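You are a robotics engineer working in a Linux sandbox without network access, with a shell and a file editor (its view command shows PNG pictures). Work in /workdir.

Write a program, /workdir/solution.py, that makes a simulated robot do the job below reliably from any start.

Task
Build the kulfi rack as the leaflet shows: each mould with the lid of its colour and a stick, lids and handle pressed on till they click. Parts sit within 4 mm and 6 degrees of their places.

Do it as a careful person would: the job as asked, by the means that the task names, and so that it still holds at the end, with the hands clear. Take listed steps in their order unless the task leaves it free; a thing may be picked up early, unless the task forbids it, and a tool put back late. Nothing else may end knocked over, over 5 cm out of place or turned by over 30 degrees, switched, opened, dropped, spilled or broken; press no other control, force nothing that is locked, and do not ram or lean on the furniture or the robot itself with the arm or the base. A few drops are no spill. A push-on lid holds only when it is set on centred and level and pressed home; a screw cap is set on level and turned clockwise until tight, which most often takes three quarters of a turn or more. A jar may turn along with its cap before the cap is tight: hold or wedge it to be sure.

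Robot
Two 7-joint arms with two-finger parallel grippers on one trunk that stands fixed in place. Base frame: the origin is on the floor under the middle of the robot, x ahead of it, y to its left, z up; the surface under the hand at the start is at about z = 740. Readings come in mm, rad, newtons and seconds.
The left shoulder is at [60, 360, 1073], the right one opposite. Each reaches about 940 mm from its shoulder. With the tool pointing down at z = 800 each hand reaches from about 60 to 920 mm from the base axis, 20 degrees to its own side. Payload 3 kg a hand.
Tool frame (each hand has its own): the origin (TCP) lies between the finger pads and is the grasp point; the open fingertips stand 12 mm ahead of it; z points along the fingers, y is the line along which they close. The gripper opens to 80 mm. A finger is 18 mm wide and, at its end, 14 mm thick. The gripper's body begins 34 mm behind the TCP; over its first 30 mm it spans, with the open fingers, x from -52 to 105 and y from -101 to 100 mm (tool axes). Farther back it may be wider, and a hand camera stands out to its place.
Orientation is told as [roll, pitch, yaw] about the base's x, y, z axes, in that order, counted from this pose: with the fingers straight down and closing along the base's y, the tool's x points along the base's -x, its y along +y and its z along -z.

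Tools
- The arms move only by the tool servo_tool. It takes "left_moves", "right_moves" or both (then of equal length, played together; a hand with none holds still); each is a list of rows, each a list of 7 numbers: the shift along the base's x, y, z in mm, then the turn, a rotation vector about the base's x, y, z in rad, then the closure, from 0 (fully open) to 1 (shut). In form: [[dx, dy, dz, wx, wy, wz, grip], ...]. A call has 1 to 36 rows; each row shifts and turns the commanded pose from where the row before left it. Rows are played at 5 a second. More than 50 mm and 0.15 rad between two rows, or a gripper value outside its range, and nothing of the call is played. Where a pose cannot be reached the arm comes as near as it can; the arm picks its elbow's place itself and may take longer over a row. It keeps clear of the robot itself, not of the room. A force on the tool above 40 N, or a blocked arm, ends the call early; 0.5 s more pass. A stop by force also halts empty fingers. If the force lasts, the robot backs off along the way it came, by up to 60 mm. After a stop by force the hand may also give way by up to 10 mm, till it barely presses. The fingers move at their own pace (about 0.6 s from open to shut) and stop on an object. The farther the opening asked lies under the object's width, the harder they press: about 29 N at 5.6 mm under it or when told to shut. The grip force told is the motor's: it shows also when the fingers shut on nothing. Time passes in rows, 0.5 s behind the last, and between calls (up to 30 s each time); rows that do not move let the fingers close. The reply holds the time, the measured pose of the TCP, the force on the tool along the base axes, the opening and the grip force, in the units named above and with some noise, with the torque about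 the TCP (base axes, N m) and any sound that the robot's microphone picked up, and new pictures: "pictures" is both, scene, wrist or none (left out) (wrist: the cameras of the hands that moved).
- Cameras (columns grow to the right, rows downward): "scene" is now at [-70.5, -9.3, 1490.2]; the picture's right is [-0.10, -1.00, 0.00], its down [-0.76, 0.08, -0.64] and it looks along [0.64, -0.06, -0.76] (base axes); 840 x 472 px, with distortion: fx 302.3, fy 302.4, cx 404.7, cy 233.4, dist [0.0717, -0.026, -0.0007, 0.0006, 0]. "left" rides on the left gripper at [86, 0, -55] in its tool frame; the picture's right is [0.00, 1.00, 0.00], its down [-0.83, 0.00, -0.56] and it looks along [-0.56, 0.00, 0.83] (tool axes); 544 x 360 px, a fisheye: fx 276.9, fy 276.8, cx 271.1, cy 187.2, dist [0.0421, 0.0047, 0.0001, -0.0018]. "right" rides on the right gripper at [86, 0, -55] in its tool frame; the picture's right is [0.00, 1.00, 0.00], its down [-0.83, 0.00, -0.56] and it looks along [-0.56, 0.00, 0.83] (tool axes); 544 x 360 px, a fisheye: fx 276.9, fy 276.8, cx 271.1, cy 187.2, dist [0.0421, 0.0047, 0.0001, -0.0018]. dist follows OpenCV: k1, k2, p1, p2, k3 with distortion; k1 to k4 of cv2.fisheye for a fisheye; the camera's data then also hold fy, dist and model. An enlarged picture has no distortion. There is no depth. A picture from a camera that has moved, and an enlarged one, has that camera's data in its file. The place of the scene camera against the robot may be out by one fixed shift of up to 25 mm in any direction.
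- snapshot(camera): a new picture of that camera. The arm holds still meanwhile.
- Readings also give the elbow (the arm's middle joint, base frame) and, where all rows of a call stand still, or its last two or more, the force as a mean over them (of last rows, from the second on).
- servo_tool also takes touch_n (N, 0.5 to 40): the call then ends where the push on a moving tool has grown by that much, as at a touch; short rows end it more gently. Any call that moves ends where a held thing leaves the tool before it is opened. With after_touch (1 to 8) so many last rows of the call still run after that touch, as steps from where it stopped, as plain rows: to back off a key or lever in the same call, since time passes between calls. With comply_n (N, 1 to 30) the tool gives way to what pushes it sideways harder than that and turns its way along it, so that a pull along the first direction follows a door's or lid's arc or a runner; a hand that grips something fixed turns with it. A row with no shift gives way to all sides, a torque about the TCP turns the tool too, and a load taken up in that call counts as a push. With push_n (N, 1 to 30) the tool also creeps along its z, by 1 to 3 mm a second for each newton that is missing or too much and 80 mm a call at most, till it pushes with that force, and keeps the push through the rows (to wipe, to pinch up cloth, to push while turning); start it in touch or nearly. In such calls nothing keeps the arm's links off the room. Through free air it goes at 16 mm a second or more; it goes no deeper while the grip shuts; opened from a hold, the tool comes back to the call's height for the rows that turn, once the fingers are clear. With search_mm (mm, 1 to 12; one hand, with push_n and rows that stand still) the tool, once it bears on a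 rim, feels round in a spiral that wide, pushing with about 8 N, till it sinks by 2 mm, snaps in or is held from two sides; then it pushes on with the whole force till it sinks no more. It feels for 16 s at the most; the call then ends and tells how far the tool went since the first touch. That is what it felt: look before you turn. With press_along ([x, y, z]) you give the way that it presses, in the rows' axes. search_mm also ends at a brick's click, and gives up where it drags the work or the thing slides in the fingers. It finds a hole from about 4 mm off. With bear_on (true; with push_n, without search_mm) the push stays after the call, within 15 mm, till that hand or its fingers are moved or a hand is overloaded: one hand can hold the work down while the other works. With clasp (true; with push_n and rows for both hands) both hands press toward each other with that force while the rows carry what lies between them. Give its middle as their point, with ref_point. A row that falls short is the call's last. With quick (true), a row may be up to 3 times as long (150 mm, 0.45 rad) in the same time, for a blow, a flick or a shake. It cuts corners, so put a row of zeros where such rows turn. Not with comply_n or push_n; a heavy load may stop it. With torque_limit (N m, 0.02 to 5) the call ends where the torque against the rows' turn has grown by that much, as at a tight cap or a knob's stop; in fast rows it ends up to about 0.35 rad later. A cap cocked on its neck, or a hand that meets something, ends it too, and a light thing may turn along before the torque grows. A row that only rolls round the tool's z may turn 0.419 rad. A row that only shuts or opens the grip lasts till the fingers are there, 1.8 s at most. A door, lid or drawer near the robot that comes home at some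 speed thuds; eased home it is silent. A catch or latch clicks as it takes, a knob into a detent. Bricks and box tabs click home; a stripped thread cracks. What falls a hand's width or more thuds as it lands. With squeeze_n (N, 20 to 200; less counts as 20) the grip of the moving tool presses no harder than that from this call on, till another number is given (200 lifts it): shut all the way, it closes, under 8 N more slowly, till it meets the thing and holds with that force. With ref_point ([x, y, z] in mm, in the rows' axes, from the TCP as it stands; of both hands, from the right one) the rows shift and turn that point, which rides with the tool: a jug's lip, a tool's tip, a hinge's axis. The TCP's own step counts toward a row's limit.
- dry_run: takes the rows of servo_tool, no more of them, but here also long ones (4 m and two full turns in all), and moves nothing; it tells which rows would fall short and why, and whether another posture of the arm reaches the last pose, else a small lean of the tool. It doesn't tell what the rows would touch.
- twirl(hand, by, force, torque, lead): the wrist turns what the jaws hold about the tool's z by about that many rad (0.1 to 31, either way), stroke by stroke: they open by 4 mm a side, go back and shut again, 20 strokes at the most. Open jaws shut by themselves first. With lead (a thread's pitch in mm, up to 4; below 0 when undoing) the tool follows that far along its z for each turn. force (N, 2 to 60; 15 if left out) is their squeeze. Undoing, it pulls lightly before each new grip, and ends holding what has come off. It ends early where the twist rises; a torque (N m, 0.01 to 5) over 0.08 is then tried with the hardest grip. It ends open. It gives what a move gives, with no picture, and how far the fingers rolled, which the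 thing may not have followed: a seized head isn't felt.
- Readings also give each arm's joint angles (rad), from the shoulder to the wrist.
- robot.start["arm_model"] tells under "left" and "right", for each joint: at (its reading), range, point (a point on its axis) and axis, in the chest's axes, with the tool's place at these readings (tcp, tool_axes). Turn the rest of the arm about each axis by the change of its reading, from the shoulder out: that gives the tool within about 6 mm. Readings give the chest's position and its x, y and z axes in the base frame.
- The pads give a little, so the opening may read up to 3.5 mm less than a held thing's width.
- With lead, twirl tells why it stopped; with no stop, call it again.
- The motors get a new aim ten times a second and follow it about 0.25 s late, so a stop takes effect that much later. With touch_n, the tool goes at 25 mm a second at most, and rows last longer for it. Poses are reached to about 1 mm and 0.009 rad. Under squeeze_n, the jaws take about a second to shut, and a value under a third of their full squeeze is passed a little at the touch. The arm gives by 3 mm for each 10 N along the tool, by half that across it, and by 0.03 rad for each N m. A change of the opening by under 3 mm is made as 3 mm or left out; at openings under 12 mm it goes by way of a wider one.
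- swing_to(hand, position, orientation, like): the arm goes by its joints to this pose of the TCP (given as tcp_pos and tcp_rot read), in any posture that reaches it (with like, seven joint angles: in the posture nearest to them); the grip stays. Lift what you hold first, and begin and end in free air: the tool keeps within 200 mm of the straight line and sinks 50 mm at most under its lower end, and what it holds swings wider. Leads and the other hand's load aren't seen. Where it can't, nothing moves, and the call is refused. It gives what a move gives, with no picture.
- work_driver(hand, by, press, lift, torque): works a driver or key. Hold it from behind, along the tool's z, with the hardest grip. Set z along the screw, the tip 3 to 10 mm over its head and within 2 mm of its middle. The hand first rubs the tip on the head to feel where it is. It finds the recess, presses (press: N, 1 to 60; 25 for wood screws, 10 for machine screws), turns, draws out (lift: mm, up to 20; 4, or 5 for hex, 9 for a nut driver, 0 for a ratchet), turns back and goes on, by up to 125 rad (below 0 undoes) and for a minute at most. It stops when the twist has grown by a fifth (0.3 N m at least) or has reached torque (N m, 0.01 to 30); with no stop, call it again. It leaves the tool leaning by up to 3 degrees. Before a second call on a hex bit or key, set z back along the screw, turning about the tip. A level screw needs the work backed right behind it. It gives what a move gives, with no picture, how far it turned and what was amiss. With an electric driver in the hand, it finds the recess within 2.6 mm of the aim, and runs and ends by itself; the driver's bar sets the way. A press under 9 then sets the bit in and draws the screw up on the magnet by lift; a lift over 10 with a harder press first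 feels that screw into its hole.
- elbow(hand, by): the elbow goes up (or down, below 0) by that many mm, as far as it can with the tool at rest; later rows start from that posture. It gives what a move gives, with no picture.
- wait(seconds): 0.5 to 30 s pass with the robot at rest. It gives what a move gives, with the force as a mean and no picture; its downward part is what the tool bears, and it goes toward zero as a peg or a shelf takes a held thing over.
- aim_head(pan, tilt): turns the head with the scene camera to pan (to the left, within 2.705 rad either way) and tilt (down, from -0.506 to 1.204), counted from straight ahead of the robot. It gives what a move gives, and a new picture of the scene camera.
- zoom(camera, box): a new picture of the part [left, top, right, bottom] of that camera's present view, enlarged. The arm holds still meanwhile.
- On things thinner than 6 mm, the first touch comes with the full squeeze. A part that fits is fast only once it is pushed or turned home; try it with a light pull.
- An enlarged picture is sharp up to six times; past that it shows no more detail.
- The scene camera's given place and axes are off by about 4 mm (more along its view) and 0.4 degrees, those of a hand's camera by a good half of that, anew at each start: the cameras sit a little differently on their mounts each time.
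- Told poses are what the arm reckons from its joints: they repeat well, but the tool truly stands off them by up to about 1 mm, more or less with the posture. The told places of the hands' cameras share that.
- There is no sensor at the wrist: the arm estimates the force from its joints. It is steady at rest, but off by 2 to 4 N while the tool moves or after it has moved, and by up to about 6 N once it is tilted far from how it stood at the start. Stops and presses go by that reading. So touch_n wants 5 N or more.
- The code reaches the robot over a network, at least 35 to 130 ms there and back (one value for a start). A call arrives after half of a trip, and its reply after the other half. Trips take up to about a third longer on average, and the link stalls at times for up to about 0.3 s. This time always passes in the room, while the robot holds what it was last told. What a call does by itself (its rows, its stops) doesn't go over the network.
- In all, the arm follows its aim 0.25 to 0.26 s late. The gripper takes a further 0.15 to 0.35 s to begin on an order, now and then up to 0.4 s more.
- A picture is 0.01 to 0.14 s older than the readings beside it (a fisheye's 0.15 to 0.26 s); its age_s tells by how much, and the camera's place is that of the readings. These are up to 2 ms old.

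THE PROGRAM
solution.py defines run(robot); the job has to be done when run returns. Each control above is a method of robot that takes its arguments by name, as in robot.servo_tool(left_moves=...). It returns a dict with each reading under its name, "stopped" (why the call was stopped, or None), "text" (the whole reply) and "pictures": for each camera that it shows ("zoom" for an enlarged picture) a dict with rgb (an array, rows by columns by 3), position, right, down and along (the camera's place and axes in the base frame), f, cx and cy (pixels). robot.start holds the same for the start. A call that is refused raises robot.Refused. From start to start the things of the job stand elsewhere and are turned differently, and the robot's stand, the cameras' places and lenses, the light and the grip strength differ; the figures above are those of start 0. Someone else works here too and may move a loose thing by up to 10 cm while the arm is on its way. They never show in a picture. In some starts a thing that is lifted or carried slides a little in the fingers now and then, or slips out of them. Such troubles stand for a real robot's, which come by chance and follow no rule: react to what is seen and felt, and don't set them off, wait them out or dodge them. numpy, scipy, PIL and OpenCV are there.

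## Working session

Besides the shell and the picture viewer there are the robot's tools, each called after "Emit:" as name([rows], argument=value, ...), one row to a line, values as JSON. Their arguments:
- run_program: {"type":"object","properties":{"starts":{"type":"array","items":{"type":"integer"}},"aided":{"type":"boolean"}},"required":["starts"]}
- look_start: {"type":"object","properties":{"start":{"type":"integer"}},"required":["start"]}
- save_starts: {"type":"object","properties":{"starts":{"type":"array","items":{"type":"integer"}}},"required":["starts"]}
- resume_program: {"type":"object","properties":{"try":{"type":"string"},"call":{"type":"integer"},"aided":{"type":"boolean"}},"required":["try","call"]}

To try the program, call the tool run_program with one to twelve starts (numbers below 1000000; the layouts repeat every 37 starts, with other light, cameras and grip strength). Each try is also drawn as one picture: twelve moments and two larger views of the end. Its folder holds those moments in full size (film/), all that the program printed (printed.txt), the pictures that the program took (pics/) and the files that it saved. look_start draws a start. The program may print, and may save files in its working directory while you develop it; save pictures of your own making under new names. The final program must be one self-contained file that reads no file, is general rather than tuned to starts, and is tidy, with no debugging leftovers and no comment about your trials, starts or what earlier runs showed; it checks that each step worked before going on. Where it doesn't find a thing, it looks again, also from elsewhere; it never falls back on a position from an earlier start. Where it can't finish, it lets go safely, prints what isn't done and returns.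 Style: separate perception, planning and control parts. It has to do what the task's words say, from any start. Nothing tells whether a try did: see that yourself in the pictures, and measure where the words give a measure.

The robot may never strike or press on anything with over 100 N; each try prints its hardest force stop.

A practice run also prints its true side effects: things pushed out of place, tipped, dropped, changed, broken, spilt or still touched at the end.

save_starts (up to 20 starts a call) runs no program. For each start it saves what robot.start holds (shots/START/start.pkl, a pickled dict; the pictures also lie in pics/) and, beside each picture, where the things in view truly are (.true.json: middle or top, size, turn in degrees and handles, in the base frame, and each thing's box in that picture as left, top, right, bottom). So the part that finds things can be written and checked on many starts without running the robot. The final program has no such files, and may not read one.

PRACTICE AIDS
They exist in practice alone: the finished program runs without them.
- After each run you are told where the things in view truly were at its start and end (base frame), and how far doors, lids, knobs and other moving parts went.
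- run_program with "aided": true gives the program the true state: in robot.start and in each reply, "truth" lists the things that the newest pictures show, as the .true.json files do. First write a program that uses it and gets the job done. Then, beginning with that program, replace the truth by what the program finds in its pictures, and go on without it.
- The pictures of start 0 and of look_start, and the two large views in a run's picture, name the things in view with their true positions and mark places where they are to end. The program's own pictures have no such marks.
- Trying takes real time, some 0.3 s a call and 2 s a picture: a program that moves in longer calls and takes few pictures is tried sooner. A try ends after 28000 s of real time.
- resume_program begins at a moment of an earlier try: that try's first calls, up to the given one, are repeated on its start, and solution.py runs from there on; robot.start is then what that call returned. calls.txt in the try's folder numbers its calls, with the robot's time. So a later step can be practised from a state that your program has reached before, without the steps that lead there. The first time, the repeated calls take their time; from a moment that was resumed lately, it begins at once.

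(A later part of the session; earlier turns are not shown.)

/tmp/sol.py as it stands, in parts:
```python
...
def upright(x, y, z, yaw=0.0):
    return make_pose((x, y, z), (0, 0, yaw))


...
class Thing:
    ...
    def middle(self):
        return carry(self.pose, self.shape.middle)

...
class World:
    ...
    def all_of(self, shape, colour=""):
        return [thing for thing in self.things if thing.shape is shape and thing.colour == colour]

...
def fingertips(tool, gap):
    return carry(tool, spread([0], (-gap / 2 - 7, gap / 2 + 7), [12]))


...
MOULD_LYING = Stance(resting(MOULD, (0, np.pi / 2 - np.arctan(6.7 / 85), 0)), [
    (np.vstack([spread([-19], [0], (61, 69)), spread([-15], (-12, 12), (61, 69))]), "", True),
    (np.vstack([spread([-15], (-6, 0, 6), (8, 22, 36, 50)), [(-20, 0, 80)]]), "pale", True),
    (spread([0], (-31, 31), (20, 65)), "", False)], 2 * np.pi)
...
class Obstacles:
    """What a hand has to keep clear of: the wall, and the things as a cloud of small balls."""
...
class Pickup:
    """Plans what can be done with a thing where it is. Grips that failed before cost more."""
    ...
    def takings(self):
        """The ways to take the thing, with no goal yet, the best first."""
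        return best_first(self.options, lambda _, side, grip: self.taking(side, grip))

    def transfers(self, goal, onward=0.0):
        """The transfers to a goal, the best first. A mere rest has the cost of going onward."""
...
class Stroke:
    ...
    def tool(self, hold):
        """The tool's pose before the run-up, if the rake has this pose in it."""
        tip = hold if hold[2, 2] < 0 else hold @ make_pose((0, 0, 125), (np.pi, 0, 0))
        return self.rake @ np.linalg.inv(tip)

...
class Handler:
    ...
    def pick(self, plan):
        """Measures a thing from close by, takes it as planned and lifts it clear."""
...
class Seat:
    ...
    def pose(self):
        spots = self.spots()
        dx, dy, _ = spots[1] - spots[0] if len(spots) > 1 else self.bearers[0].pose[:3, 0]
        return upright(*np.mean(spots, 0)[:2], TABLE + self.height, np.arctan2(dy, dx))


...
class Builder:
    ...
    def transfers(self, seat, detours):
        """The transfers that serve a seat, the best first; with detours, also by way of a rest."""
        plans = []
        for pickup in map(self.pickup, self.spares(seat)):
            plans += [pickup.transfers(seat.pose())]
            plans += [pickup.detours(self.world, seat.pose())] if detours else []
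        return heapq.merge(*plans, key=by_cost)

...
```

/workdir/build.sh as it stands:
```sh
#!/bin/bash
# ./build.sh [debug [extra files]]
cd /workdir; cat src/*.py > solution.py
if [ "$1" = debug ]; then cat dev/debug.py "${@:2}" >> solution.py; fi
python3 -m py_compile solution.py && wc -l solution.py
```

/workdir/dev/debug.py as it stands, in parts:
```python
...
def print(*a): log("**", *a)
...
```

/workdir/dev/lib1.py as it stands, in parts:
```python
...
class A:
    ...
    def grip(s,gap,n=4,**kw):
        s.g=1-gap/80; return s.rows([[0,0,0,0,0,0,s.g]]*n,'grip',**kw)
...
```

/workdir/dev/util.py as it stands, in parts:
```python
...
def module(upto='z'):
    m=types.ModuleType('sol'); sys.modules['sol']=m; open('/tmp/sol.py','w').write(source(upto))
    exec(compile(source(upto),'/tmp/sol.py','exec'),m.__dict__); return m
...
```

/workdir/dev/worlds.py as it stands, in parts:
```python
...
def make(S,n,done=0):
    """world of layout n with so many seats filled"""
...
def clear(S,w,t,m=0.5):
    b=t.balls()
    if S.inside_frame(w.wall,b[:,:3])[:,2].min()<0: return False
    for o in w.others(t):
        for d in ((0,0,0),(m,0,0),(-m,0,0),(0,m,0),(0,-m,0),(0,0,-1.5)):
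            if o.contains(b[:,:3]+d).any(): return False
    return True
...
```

Emit:
run_program(starts=[170], aided=true)

```text
start 170: the program ran to its end; ended at 818 s after 413 calls; force stops 0; side effects: none; picture: runs/047_start170/film.png
truly, at the start (base frame, mm): kulfi rack base middle [646.0, -117.0, 753.0], turned -116.0 degrees; rack post middle [505.0, -293.0, 782.0], turned -141.0 degrees; rack post middle [449.0, -339.0, 782.0], turned -141.0 degrees; holed deck middle [500.0, -6.0, 762.0], turned -130.0 degrees; orange kulfi mould middle [699.0, 137.0, 782.0], turned -153.0 degrees; bamboo stick middle [544.0, -313.0, 810.0], turned -141.0 degrees; green kulfi mould middle [798.0, 156.0, 782.0], turned 115.0 degrees; bamboo stick middle [516.0, -336.0, 810.0], turned -141.0 degrees; pink kulfi mould middle [764.0, 51.0, 782.0], turned 101.0 degrees; bamboo stick middle [489.0, -358.0, 810.0], turned -141.0 degrees; purple kulfi mould middle [841.0, 69.0, 782.0], turned -49.0 degrees; bamboo stick middle [461.0, -381.0, 810.0], turned -141.0 degrees; orange mould lid middle [386.0, -200.0, 749.0], turned -175.0 degrees; green mould lid middle [372.0, -314.0, 749.0], turned 110.0 degrees; pink mould lid middle [600.0, -497.0, 749.0], turned -89.0 degrees; purple mould lid middle [297.0, -230.0, 749.0], turned 102.0 degrees
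truly, at the end (base frame, mm): kulfi rack base middle [646.0, -117.0, 753.0], turned -116.0 degrees; rack post middle [699.0, -8.0, 784.0], turned 11.0 degrees; rack post middle [592.0, -227.0, 784.0], turned -123.0 degrees; holed deck middle [646.0, -118.0, 800.0], turned 64.0 degrees; orange kulfi mould middle [681.0, -46.0, 792.0], turned -153.0 degrees; bamboo stick middle [682.0, -45.0, 817.0], turned -137.0 degrees; green kulfi mould middle [658.0, -94.0, 792.0], turned 122.0 degrees; bamboo stick middle [634.0, -143.0, 817.0], turned -132.0 degrees; pink kulfi mould middle [634.0, -142.0, 792.0], turned 105.0 degrees; bamboo stick middle [658.0, -94.0, 817.0], turned -132.0 degrees; purple kulfi mould middle [610.0, -191.0, 792.0], turned -111.0 degrees; bamboo stick middle [611.0, -191.0, 817.0], turned -139.0 degrees; orange mould lid middle [681.0, -46.0, 837.0], turned -172.0 degrees; green mould lid middle [658.0, -94.0, 837.0], turned 140.0 degrees; pink mould lid middle [634.0, -142.0, 837.0], turned -29.0 degrees; purple mould lid middle [610.0, -191.0, 837.0], turned 105.0 degrees
  387 ** untwist right [-119.4  -64.6  134.3   70.5   51.3   42.7  -12.3]
  732 ** untwist right [-117.6   20.1  109.9  154.   -31.5   37.5  -19.8]
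  818 ** The rack is built.
```

```bash
cd /workdir; cat dev/x_resume.py; cat runs/046_start170/printed.txt | cut -c1-200 | head -40; wc -l runs/046_start170/calls.txt; ls runs/046_start170; cat dev/debug.py
```

```text
# ---- practice only: goes on from a rack that lacks two sticks
SH = {'tray': TRAY, 'deck': DECK, 'handle': HANDLE, 'base': BASE, 'leaflet': LEAFLET, 'prop': LEAFLET_PROP, 'holder': HOLDER, 'post': POST, 'stick': STICK, 'mould': MOULD, 'lid': LID}
RNG = np.random.default_rng(int(time.time() * 1000) % 2 ** 31)
_init = Builder.__init__
def init(self, robot):
    start = dict(robot.start); pics = {}
    for cam in ("scene", "left", "right"):
        out = robot.snapshot(camera=cam); pics[cam] = out["pictures"][cam]
    start.update({k: v for k, v in out.items() if k != "pictures"}); start["pictures"] = pics; start.setdefault("arm_model", ARM_MODEL)
    robot.start = start
    _init(self, robot)
Builder.__init__ = init
def in_base(p): return inside_frame(STATE["world"].all_of(BASE)[0].pose, p).round().astype(int)
def direction(t): L = np.linalg.inv(STATE["world"].all_of(BASE)[0].pose) @ t.pose; return round(np.degrees(np.arctan2(L[1, 2], L[0, 2])) % 180)
def _where(self, out, t, e):
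    key = t.name.split()[-1]
    T = [u for u in STATE["truth"] if u["name"].endswith(key) and t.colour in u["name"]]
    u = min(T, key=lambda u: np.linalg.norm(u["centre"] - t.middle)) if T else None
    log("** LANDED", t.name, out, in_base(t.middle), "lean %.0f" % (lean_of(t.pose) / DEG), "dir", direction(t), *(("TRUE", in_base(u["centre"]), u["tilt"]) if u else ()))
    WORLDS.append([(o.name, o.pose, o.lost) for o in self.world.things] + [self.world.things.index(t)])
    pickle.dump(WORLDS, open("worlds.pkl", "wb"))
WORLDS = []
wrap_method(Observer, "locate", after=_where)
def series(self):
    for out in _series(self):
        STATE["series"] = out; yield out
Raking.series = series
_look_at_hold = Observer.look_at_hold
def look_at_hold(self):
    if traceback.extract_stack()[-2].name == "rake":
        k = STATE["series"][0]
        log("** STROKE of", len(STATE["series"]), "at", in_base(k.contact)[:2], "way %.0f" % np.degrees(wrap(np.arctan2(k.way[1], k.way[0]) - yaw_of(self.world.all_of(BASE)[0].pose))), "len", k.length, "lean %.0f" % (lean_of(k.rake) / DEG), "->", in_base(k.after.middle)[:2], direction(k.after))
    _look_at_hold(self)
Observer.look_at_hold = look_at_hold
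def carry_on(self):
    while seats := self.due_seats():
        seats = [seat for seat in seats if seat.patience > 0 and seat.ready]
        if not seats: raise Setback("the next step can't be done")
        self.attempt(seats)
def drop(self, seat, x, y, h):
    plan = next(p for p in self.pickup(seat.part).takings() if self.can_do(p))
    self.handler.pick(plan); arm = self.crew.arm; thing = arm.part
    B = self.world.all_of(BASE)[0].pose
    goal = shifted(arm.aim, carry(B, (x, y, h)) - carry(arm.carried.pose, (0, 0, 62.5)) + 62.5 * UP)
    self.crew.travel(goal)
    rows = arm.rows([shifted(arm.aim, k * RNG.normal(0, 1, 3) * 0 + k * np.r_[DRIFT[0], 0]) for k in range(1, 8)])
    for r in rows[arm.side + "_moves"]: r[6] = 1 - 14 / 80
    arm.read(arm.robot.servo_tool(**rows)); arm.aim = arm.pose
    log("** DROPPED", in_base(arm.carried.middle))
    thing.lost_at = arm.carried.middle; arm.part = None; arm.opening = 22
DRIFT = [np.zeros(2)]
def build(self):
    w = self.world; STATE.update(world=w, builder=self)
    for n, c, p, car in W141["things"]: w.add(n, SH[n.split()[-1]], np.array(p), c)
    w.wall, w.borders = np.array(W141["wall"]), np.array(W141["borders"])
    self.observer.head.shift = np.array(W141["head"])
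    for s, a in self.crew.arms.items(): a.correction = np.array(W141["corr"][s])
    self.steps = leaflet_steps(w)[:5]; used = []
    for seat in sum(self.steps[:4], []) + self.steps[4][:SEATED]:
        t = next(t for t in seat.choices if t not in used); used.append(t)
        t.pose = seat.pose(); seat.part = t; t.carrier = seat.bearers[0].carrier or seat.bearers[0]
    for t, at in zip(w.all_of(STICK)[SEATED:], [(700, -80, 900), (760, -80, 900)]): t.lost_at = np.array(at, float)
    carry_on(self)
    for n in range(ROUNDS):
        for seat in self.seats: seat.patience = 10
        self.observer.sweeps = 0
        a = RNG.uniform(0, 2 * np.pi); DRIFT[0] = RNG.uniform(0, 5) * np.array([np.cos(a), np.sin(a)])
        try: drop(self, self.steps[4][RNG.integers(4)], RNG.uniform(-120, 120), RNG.uniform(-10, 90), 160)
        except Setback as why: log("** drop failed", why); self.handler.free_hand()
        t0 = STATE["t"]; carry_on(self); log("** RECOVERED in %.0f s" % (STATE["t"] - t0))
Builder.build = build
orange mould: the orange mould slipped out of the fingers
pink mould: the pink mould slipped out of the fingers
pink mould: the pink mould slipped out of the fingers
green mould: the fingers met something on the way to the green mould
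green mould: the fingers met something on the way to the green mould
green mould: the fingers met something on the way to the green mould
green mould: the fingers met something on the way to the green mould
green mould: the fingers met something on the way to the green mould
green mould: the fingers met something on the way to the green mould
green mould: the fingers met something on the way to the green mould
green mould: the fingers met something on the way to the green mould
green mould: the fingers met something on the way to the green mould
green mould: the fingers met something on the way to the green mould
green mould: the fingers met something on the way to the green mould
green mould: the fingers met something on the way to the green mould
green mould: the fingers met something on the way to the green mould
green mould: the fingers met something on the way to the green mould
Giving up: the next step can't be done
Not done: green mould, orange lid, green lid, pink lid, purple lid, orange stick, green stick, pink stick, purple stick, handle
549 runs/046_start170/calls.txt
calls.txt
film
film.png
pics
printed.txt
solution.py


# ---- practice logging (never part of the final program)
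import builtins, json, os, pickle, time, traceback
np.set_printoptions(precision=1, suppress=True, linewidth=200)
LOG = open("log.txt", "w"); STATE = {"t": 0, "n": 0, "truth": [], "pic": 0}
def log(*a): builtins.print("%5.0f" % STATE["t"], *a, file=LOG, flush=True)
def print(*a): log("**", *a)
JOINTS = []
class Spy:
    def __init__(s, r): s.r = r; s.start = r.start; s.Refused = r.Refused
    def __getattr__(s, name):
        def call(**k):
            out = getattr(s.r, name)(**k); STATE["n"] += 1; STATE["t"] = out.get("time_s") or STATE["t"]
            if out.get("pictures"):
                T = out.get("truth") or []; STATE["truth"] = T["things"] if isinstance(T, dict) else T
                for p in out["pictures"].values(): p["_truth"] = STATE["truth"]; p["_call"] = STATE["n"]
            extra = [l for l in out["text"].split("\n") if not l.startswith(("left_", "right_", "time_s", "chest", "head pan", "pictures", "truth", "left joints", "right joints"))]
            extra = [l.replace("the force on the tool changed by as much as was asked", "TOUCH").split("; the commanded pose")[0] for l in extra if not l.startswith("stops so far")]
            if name == "servo_tool":
                h = "left" if "left_moves" in k else "right"; JOINTS.append((STATE["n"], h, out[h + "_tcp_pos"], out[h + "_tcp_rot"], out[h + "_joint angles"], out[h + "_elbow"], out[h + "_wrist_torque"], out[h + "_finger_force"]))
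                log("   #%d" % STATE["n"], h[0], len(k[h + "_moves"]), {a: b for a, b in k.items() if "moves" not in a} or "", np.array(out[h + "_tcp_pos"]), np.degrees(out[h + "_tcp_rot"]), "F", np.array(out[h + "_wrist_force"]), "gap", out[h + "_finger_gap"], *extra)
            elif name not in ("zoom", "snapshot") and "every row is in reach" not in out["text"]: log("   #%d" % STATE["n"], name, *extra)
            return out
        return call
FITS = []
_measure = measure
def measure(views, thing, freedom, others=(), tries=3):
    fit = _measure(views, thing, freedom, others, tries)
    new = replace(thing, pose=fit.pose); key = thing.name.split()[-1]
    T = [t for t in views[0].picture.get("_truth", []) if t["name"].endswith(key) and thing.colour in t["name"]]
    mid = carry(fit.pose, (0, 0, {"post": 34, "deck": 2.5, "mould": 42.5, "lid": 9.5, "stick": 62.5, "base": 13}.get(key, 0)))
    t = min(T, key=lambda t: np.linalg.norm(t["centre"] - mid)) if T else None
    who = traceback.extract_stack()[-2].name
    log(" fit%d" % len(FITS), who, thing.name, "q%.2f" % fit.quality, "d", new.middle - thing.middle, "lean %.1f" % (lean_of(fit.pose) / DEG), "dyaw %.1f" % (wrap(yaw_of(fit.pose) - yaw_of(thing.pose)) / DEG), *(("ERR", mid - t["centre"], "tilt", t["tilt"]) if t else ()))
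    FITS.append(dict(name=thing.name, colour=thing.colour, calls=[v.picture["_call"] for v in views], cams=[v.pose for v in views], positions=[np.array(v.picture["position"]) for v in views], fs=[v.picture["f"] for v in views], cxs=[(v.picture["cx"], v.picture["cy"]) for v in views], before=thing.pose, pose=fit.pose, q=fit.quality, freedom=(freedom.frame, freedom.ranges, freedom.sigmas), truth=t,
                     others=[(o.name, o.pose) for o in others], fingers=[[(f.pose, f.gap) for f in v.fingers] for v in views],
                     riders=[(o.name, np.linalg.inv(o.carrier.pose) @ o.pose) for o in STATE["world"].things if o.carrier and o.carrier.name == thing.name and o.lost_at is None]))
    return fit
def wrap_method(cls, name, before=None, after=None):
    old = getattr(cls, name)
    def new(self, *a, **k):
        if before: before(self, *a, **k)
        out = old(self, *a, **k)
        if after: after(self, out, *a, **k)
        return out
    setattr(cls, name, new)
def tag(p): return "%s%+d%s:%.0f%s" % (p.side[0], round(np.degrees(np.arctan2(p.grip.pose[2, 0], -p.grip.pose[2, 2]))), "/" if p.pick.way[2] < 1 else "", p.cost, " ASIDE %s" % p.goal[:3, 3] if p.aside else "")
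wrap_method(Builder, "build", before=lambda s: STATE.update(world=s.world, builder=s))
wrap_method(Builder, "transfer", before=lambda s, seat, p: log("STEP", seat.name, tag(p), p.thing.middle))
wrap_method(Builder, "rake_out", before=lambda s, t, p: log("** STEP RAKE", t.name, t.middle, tag(p)))
wrap_method(Handler, "hand_over", before=lambda s: log("** STEP HANDOVER"))
_series = Raking.series
def series(self):
    for out in _series(self):
        log("SERIES", *["[c%.0f at %s way %s len %d lean %.0f -> %s]" % (k.cost, k.contact, k.way * 10, k.length, lean_of(k.rake) / DEG, k.after.middle) for k in out]); yield out
Raking.series = series
wrap_method(Observer, "locate", before=lambda s, t, e: log("** locate", t.name, t.lost_at), after=lambda s, out, t, e: log("** located", t.name, out, t.middle, "lean %.0f" % (lean_of(t.pose) / DEG)))
wrap_method(Observer, "calibrate", after=lambda s, out, side, deck: log("CAL", side, s.crew.arms[side].correction[:3, 3], Rotation.from_matrix(s.crew.arms[side].correction[:3, :3]).as_rotvec() / DEG, "head", s.head.shift))
wrap_method(Crew, "untwist", before=lambda s: log("** untwist", s.arm.side, np.degrees(s.arm.joints)))
_run = run
def run(robot):
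    t0 = time.time()
    try: _run(Spy(robot))
    except Exception: log("** CRASH", traceback.format_exc()); builtins.print(traceback.format_exc()[-700:])
    pickle.dump(FITS, open("fits.pkl", "wb")); pickle.dump(JOINTS, open("joints.pkl", "wb")); log("real %.0f s" % (time.time() - t0)); LOG.close()
    builtins.print(*[l[:110] for l in open("log.txt").read().splitlines() if "**" in l][-6:], sep="\n")
```

```bash
cd /workdir; ./build.sh; cat > dev/t67.py <<'EOF'
from worlds import *
import time
S=module()
rng=np.random.default_rng(3)
w,steps=make(S,22,4); B=w.all_of(S.BASE)[0].pose
seat=sum(steps,[])[4]; t=seat.choices[0]
for lying in (False,True):
    t.barred=()
    if lying: t.pose=S.upright(t.middle[0]-30,t.middle[1]+10,740,1.0)@S.MOULD_LYING.rest
    for k in range(10):
        t0=time.time(); P=S.Pickup(t,S.Obstacles(w,t),Counter())
        p=next(P.transfers(seat.pose()),None)
        if p is None: print('none'); break
        print(lying,k,p.side,p.grip.width,p.pick.tool[:3,3].round(),p.pick.tool[:3,1].round(2),'cost %.0f'%p.cost,'%.1fs'%(time.time()-t0))
        t.barred+=tuple(S.fingertips(p.pick.tool,p.grip.opening))
EOF
cd dev; timeout 550 python3 t67.py
```

```text
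2926 solution.py
False 0 left 41 [798. 156. 816.] [ 0.54 -0.84  0.  ] cost 4 0.5s
False 1 left 41 [798. 156. 815.] [0.46 0.89 0.  ] cost 4 0.5s
False 2 left 41 [798. 156. 815.] [0.91 0.42 0.  ] cost 4 0.5s
False 3 left 41 [798. 156. 815.] [ 0.98 -0.22  0.  ] cost 5 0.7s
False 4 left 41 [798. 156. 815.] [-0.04  1.    0.  ] cost 8 1.1s
False 5 left 41 [798. 156. 816.] [ 0.89 -0.46  0.  ] cost 39 1.6s
False 6 left 41 [798. 156. 815.] [0.91 0.42 0.  ] cost 44 1.7s
False 7 left 41 [798. 156. 815.] [0.46 0.89 0.  ] cost 45 1.7s
False 8 left 41 [798. 156. 816.] [ 0.54 -0.84  0.  ] cost 48 1.8s
False 9 left 41 [798. 156. 815.] [-0.04  1.    0.  ] cost 52 2.0s
none
```

```bash
cd /workdir/dev; cat > t67.py <<'EOF'
from worlds import *
import time
S=module()
rng=np.random.default_rng(3)
w,steps=make(S,22,4); B=w.all_of(S.BASE)[0].pose
seat=sum(steps,[])[4]; t=seat.choices[0]; t.carrier=None
t.pose=S.upright(620,230,740,1.0)@S.MOULD_LYING.rest
for k in range(8):
    t0=time.time(); P=S.Pickup(t,S.Obstacles(w,t),Counter())
    p=next(P.transfers(seat.pose()),None)
    if p is None: print('none'); break
    print(k,p.side,p.grip.width,p.grip.passes,p.pick.tool[:3,3].round(),p.pick.tool[:3,1].round(2),'cost %.0f'%p.cost,'%.1fs'%(time.time()-t0))
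    t.barred+=tuple(S.fingertips(p.pick.tool,p.grip.opening))
EOF
timeout 550 python3 t67.py; cd ..; cat src/*.py | cmp - solution.py; awk 'length>100' solution.py
```

```text
none
```

```bash
cd /workdir/dev; cat worlds.py; cat > t68.py <<'EOF'
from worlds import *
import time
S=module()
w,steps=make(S,22,4); B=w.all_of(S.BASE)[0].pose
for o in w.things: print(o.name,o.middle.round())
seat=sum(steps,[])[4]; t=seat.choices[0]; t.carrier=None; print(seat.name,t.name)
t.pose=S.upright(620,230,740,1.0)@S.MOULD_LYING.rest
print(t.middle, clear(S,w,t))
t0=time.time(); P=S.Pickup(t,S.Obstacles(w,t),Counter())
print(next(P.takings(),None) is not None,time.time()-t0)
EOF
timeout 250 python3 t68.py
```

```text
from util import *
import pickle
from collections import Counter
LEAF=json.load(open('/workdir/dev/leaf37.json'))
def make(S,n,done=0):
    """world of layout n with so many seats filled"""
    T={}
    for cam in ('scene','left','right'):
        d=json.load(open(f'/workdir/shots/{n}/pics/000_{cam}.true.json')); d=d['things'] if isinstance(d,dict) else d
        for t in d: T[(t['name'],tuple(t['centre']))]=t
    T=list(T.values()); get=lambda k:[t for t in T if k in t['name']]
    P=lambda t:S.facing_away(S.upright(*t['centre'][:2],740,t['yaw']*S.DEG))
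    w=S.World(); tray=P(get('deck')[0])
    w.add('tray',S.TRAY,tray); w.add('deck',S.DECK,tray@S.make_pose(S.DECK_STAND)); w.add('handle',S.HANDLE,tray@S.make_pose(S.HANDLE_STAND))
    w.add('base',S.BASE,P(get('rack base')[0]))
    L=np.array(LEAF[str(n)]); L=S.upright(*L[:2,3],740,S.yaw_of(L))
    w.add('leaflet',S.LEAFLET,L); w.add('prop',S.LEAFLET_PROP,L)
    w.wall=L@S.make_pose((0,202,0),(np.pi/2,0,0))
    ps=get('post'); c=np.mean([p['centre'] for p in ps],0); H=S.upright(*c[:2],740,ps[0]['yaw']*S.DEG)
    if S.inside_frame(H,get('stick')[0]['centre'])[1]<0: H=H@S.upright(0,0,0,np.pi)
    h=w.add('holder',S.HOLDER,H)
    for name,shape,stands in (('post',S.POST,S.POST_STANDS),('stick',S.STICK,S.STICK_STANDS)):
        for s in stands: w.add(name,shape,H@S.make_pose(s),carrier=h)
    for name,shape,key in (('mould',S.MOULD,'kulfi mould'),('lid',S.LID,'mould lid')):
        for col in S.MOULD_PLACES: w.add(f'{col} {name}',shape,P(get(f'{col} {key}')[0]),col)
    w.mark_out(); steps=S.leaflet_steps(w); used=[]
    for seat in sum(steps,[])[:done]:
        t=next(t for t in seat.choices if t not in used); used.append(t)
        t.pose=seat.pose(); seat.part=t; t.carrier=seat.bearers[0].carrier or seat.bearers[0]
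    return w,steps
def clear(S,w,t,m=0.5):
    b=t.balls()
    if S.inside_frame(w.wall,b[:,:3])[:,2].min()<0: return False
    for o in w.others(t):
        for d in ((0,0,0),(m,0,0),(-m,0,0),(0,m,0),(0,-m,0),(0,0,-1.5)):
            if o.contains(b[:,:3]+d).any(): return False
    return True
if __name__=='__main__':
    S=module()
    for n in range(37):
        w,_=make(S,n); B=w.all_of(S.BASE)[0].pose; L=w.all_of(S.LEAFLET)[0].pose
        R=np.linalg.inv(B)@L; print(n,R[:2,3].round(),round(np.degrees(S.yaw_of(R))),'corridor',round(R[1,3]-R[0,3]*np.tan(S.yaw_of(R))-42), 'base',B[:2,3])
tray [514. -18. 754.]
deck [ 646. -117.  802.]
handle [535. -36. 805.]
base [ 646. -117.  757.]
leaflet [ 788. -234.  874.]
prop [ 856. -302.  871.]
holder [ 489. -331.  765.]
post [699.  -8. 784.]
post [ 592. -227.  784.]
stick [ 544. -313.  810.]
stick [ 516. -336.  810.]
stick [ 488. -358.  810.]
stick [ 460. -381.  810.]
orange mould [681. -45. 793.]
green mould [798. 156. 783.]
pink mould [764.  51. 783.]
purple mould [841.  69. 783.]
orange lid [ 386. -200.  750.]
green lid [ 372. -314.  750.]
pink lid [ 600. -497.  750.]
purple lid [ 297. -230.  750.]
green mould green mould
[ 620.    230.   1498.33] True
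False 0.052416324615478516
```

```bash
cd /workdir/dev; sed -i 's/upright(620,230,740,1.0)/upright(620,230,0,1.0)/' t67.py; timeout 400 python3 t67.py
```

```text
0 left 35 True [616. 224. 758.] [-0.84  0.54  0.  ] cost 13 0.8s
1 left 41 False [639. 259. 764.] [-0.84  0.54  0.  ] cost 18 0.9s
2 left 31 True [604. 204. 756.] [-0.84  0.54  0.  ] cost 27 1.4s
3 left 35 True [616. 224. 758.] [-0.84  0.54  0.  ] cost 53 1.9s
4 left 41 False [639. 259. 764.] [-0.84  0.54  0.  ] cost 58 2.0s
5 left 31 True [604. 204. 756.] [-0.84  0.54  0.  ] cost 67 2.0s
6 left 35 True [616. 224. 758.] [-0.84  0.54  0.  ] cost 93 2.1s
7 left 41 False [639. 259. 764.] [-0.84  0.54  0.  ] cost 98 1.5s
```

```bash
cd /workdir; ./build.sh; rm -rf dev/src_v48; cp -r src dev/src_v48; cp solution.py dev/solution_v48.py; grep -c "practice" solution.py
```

```text
2926 solution.py
0
```

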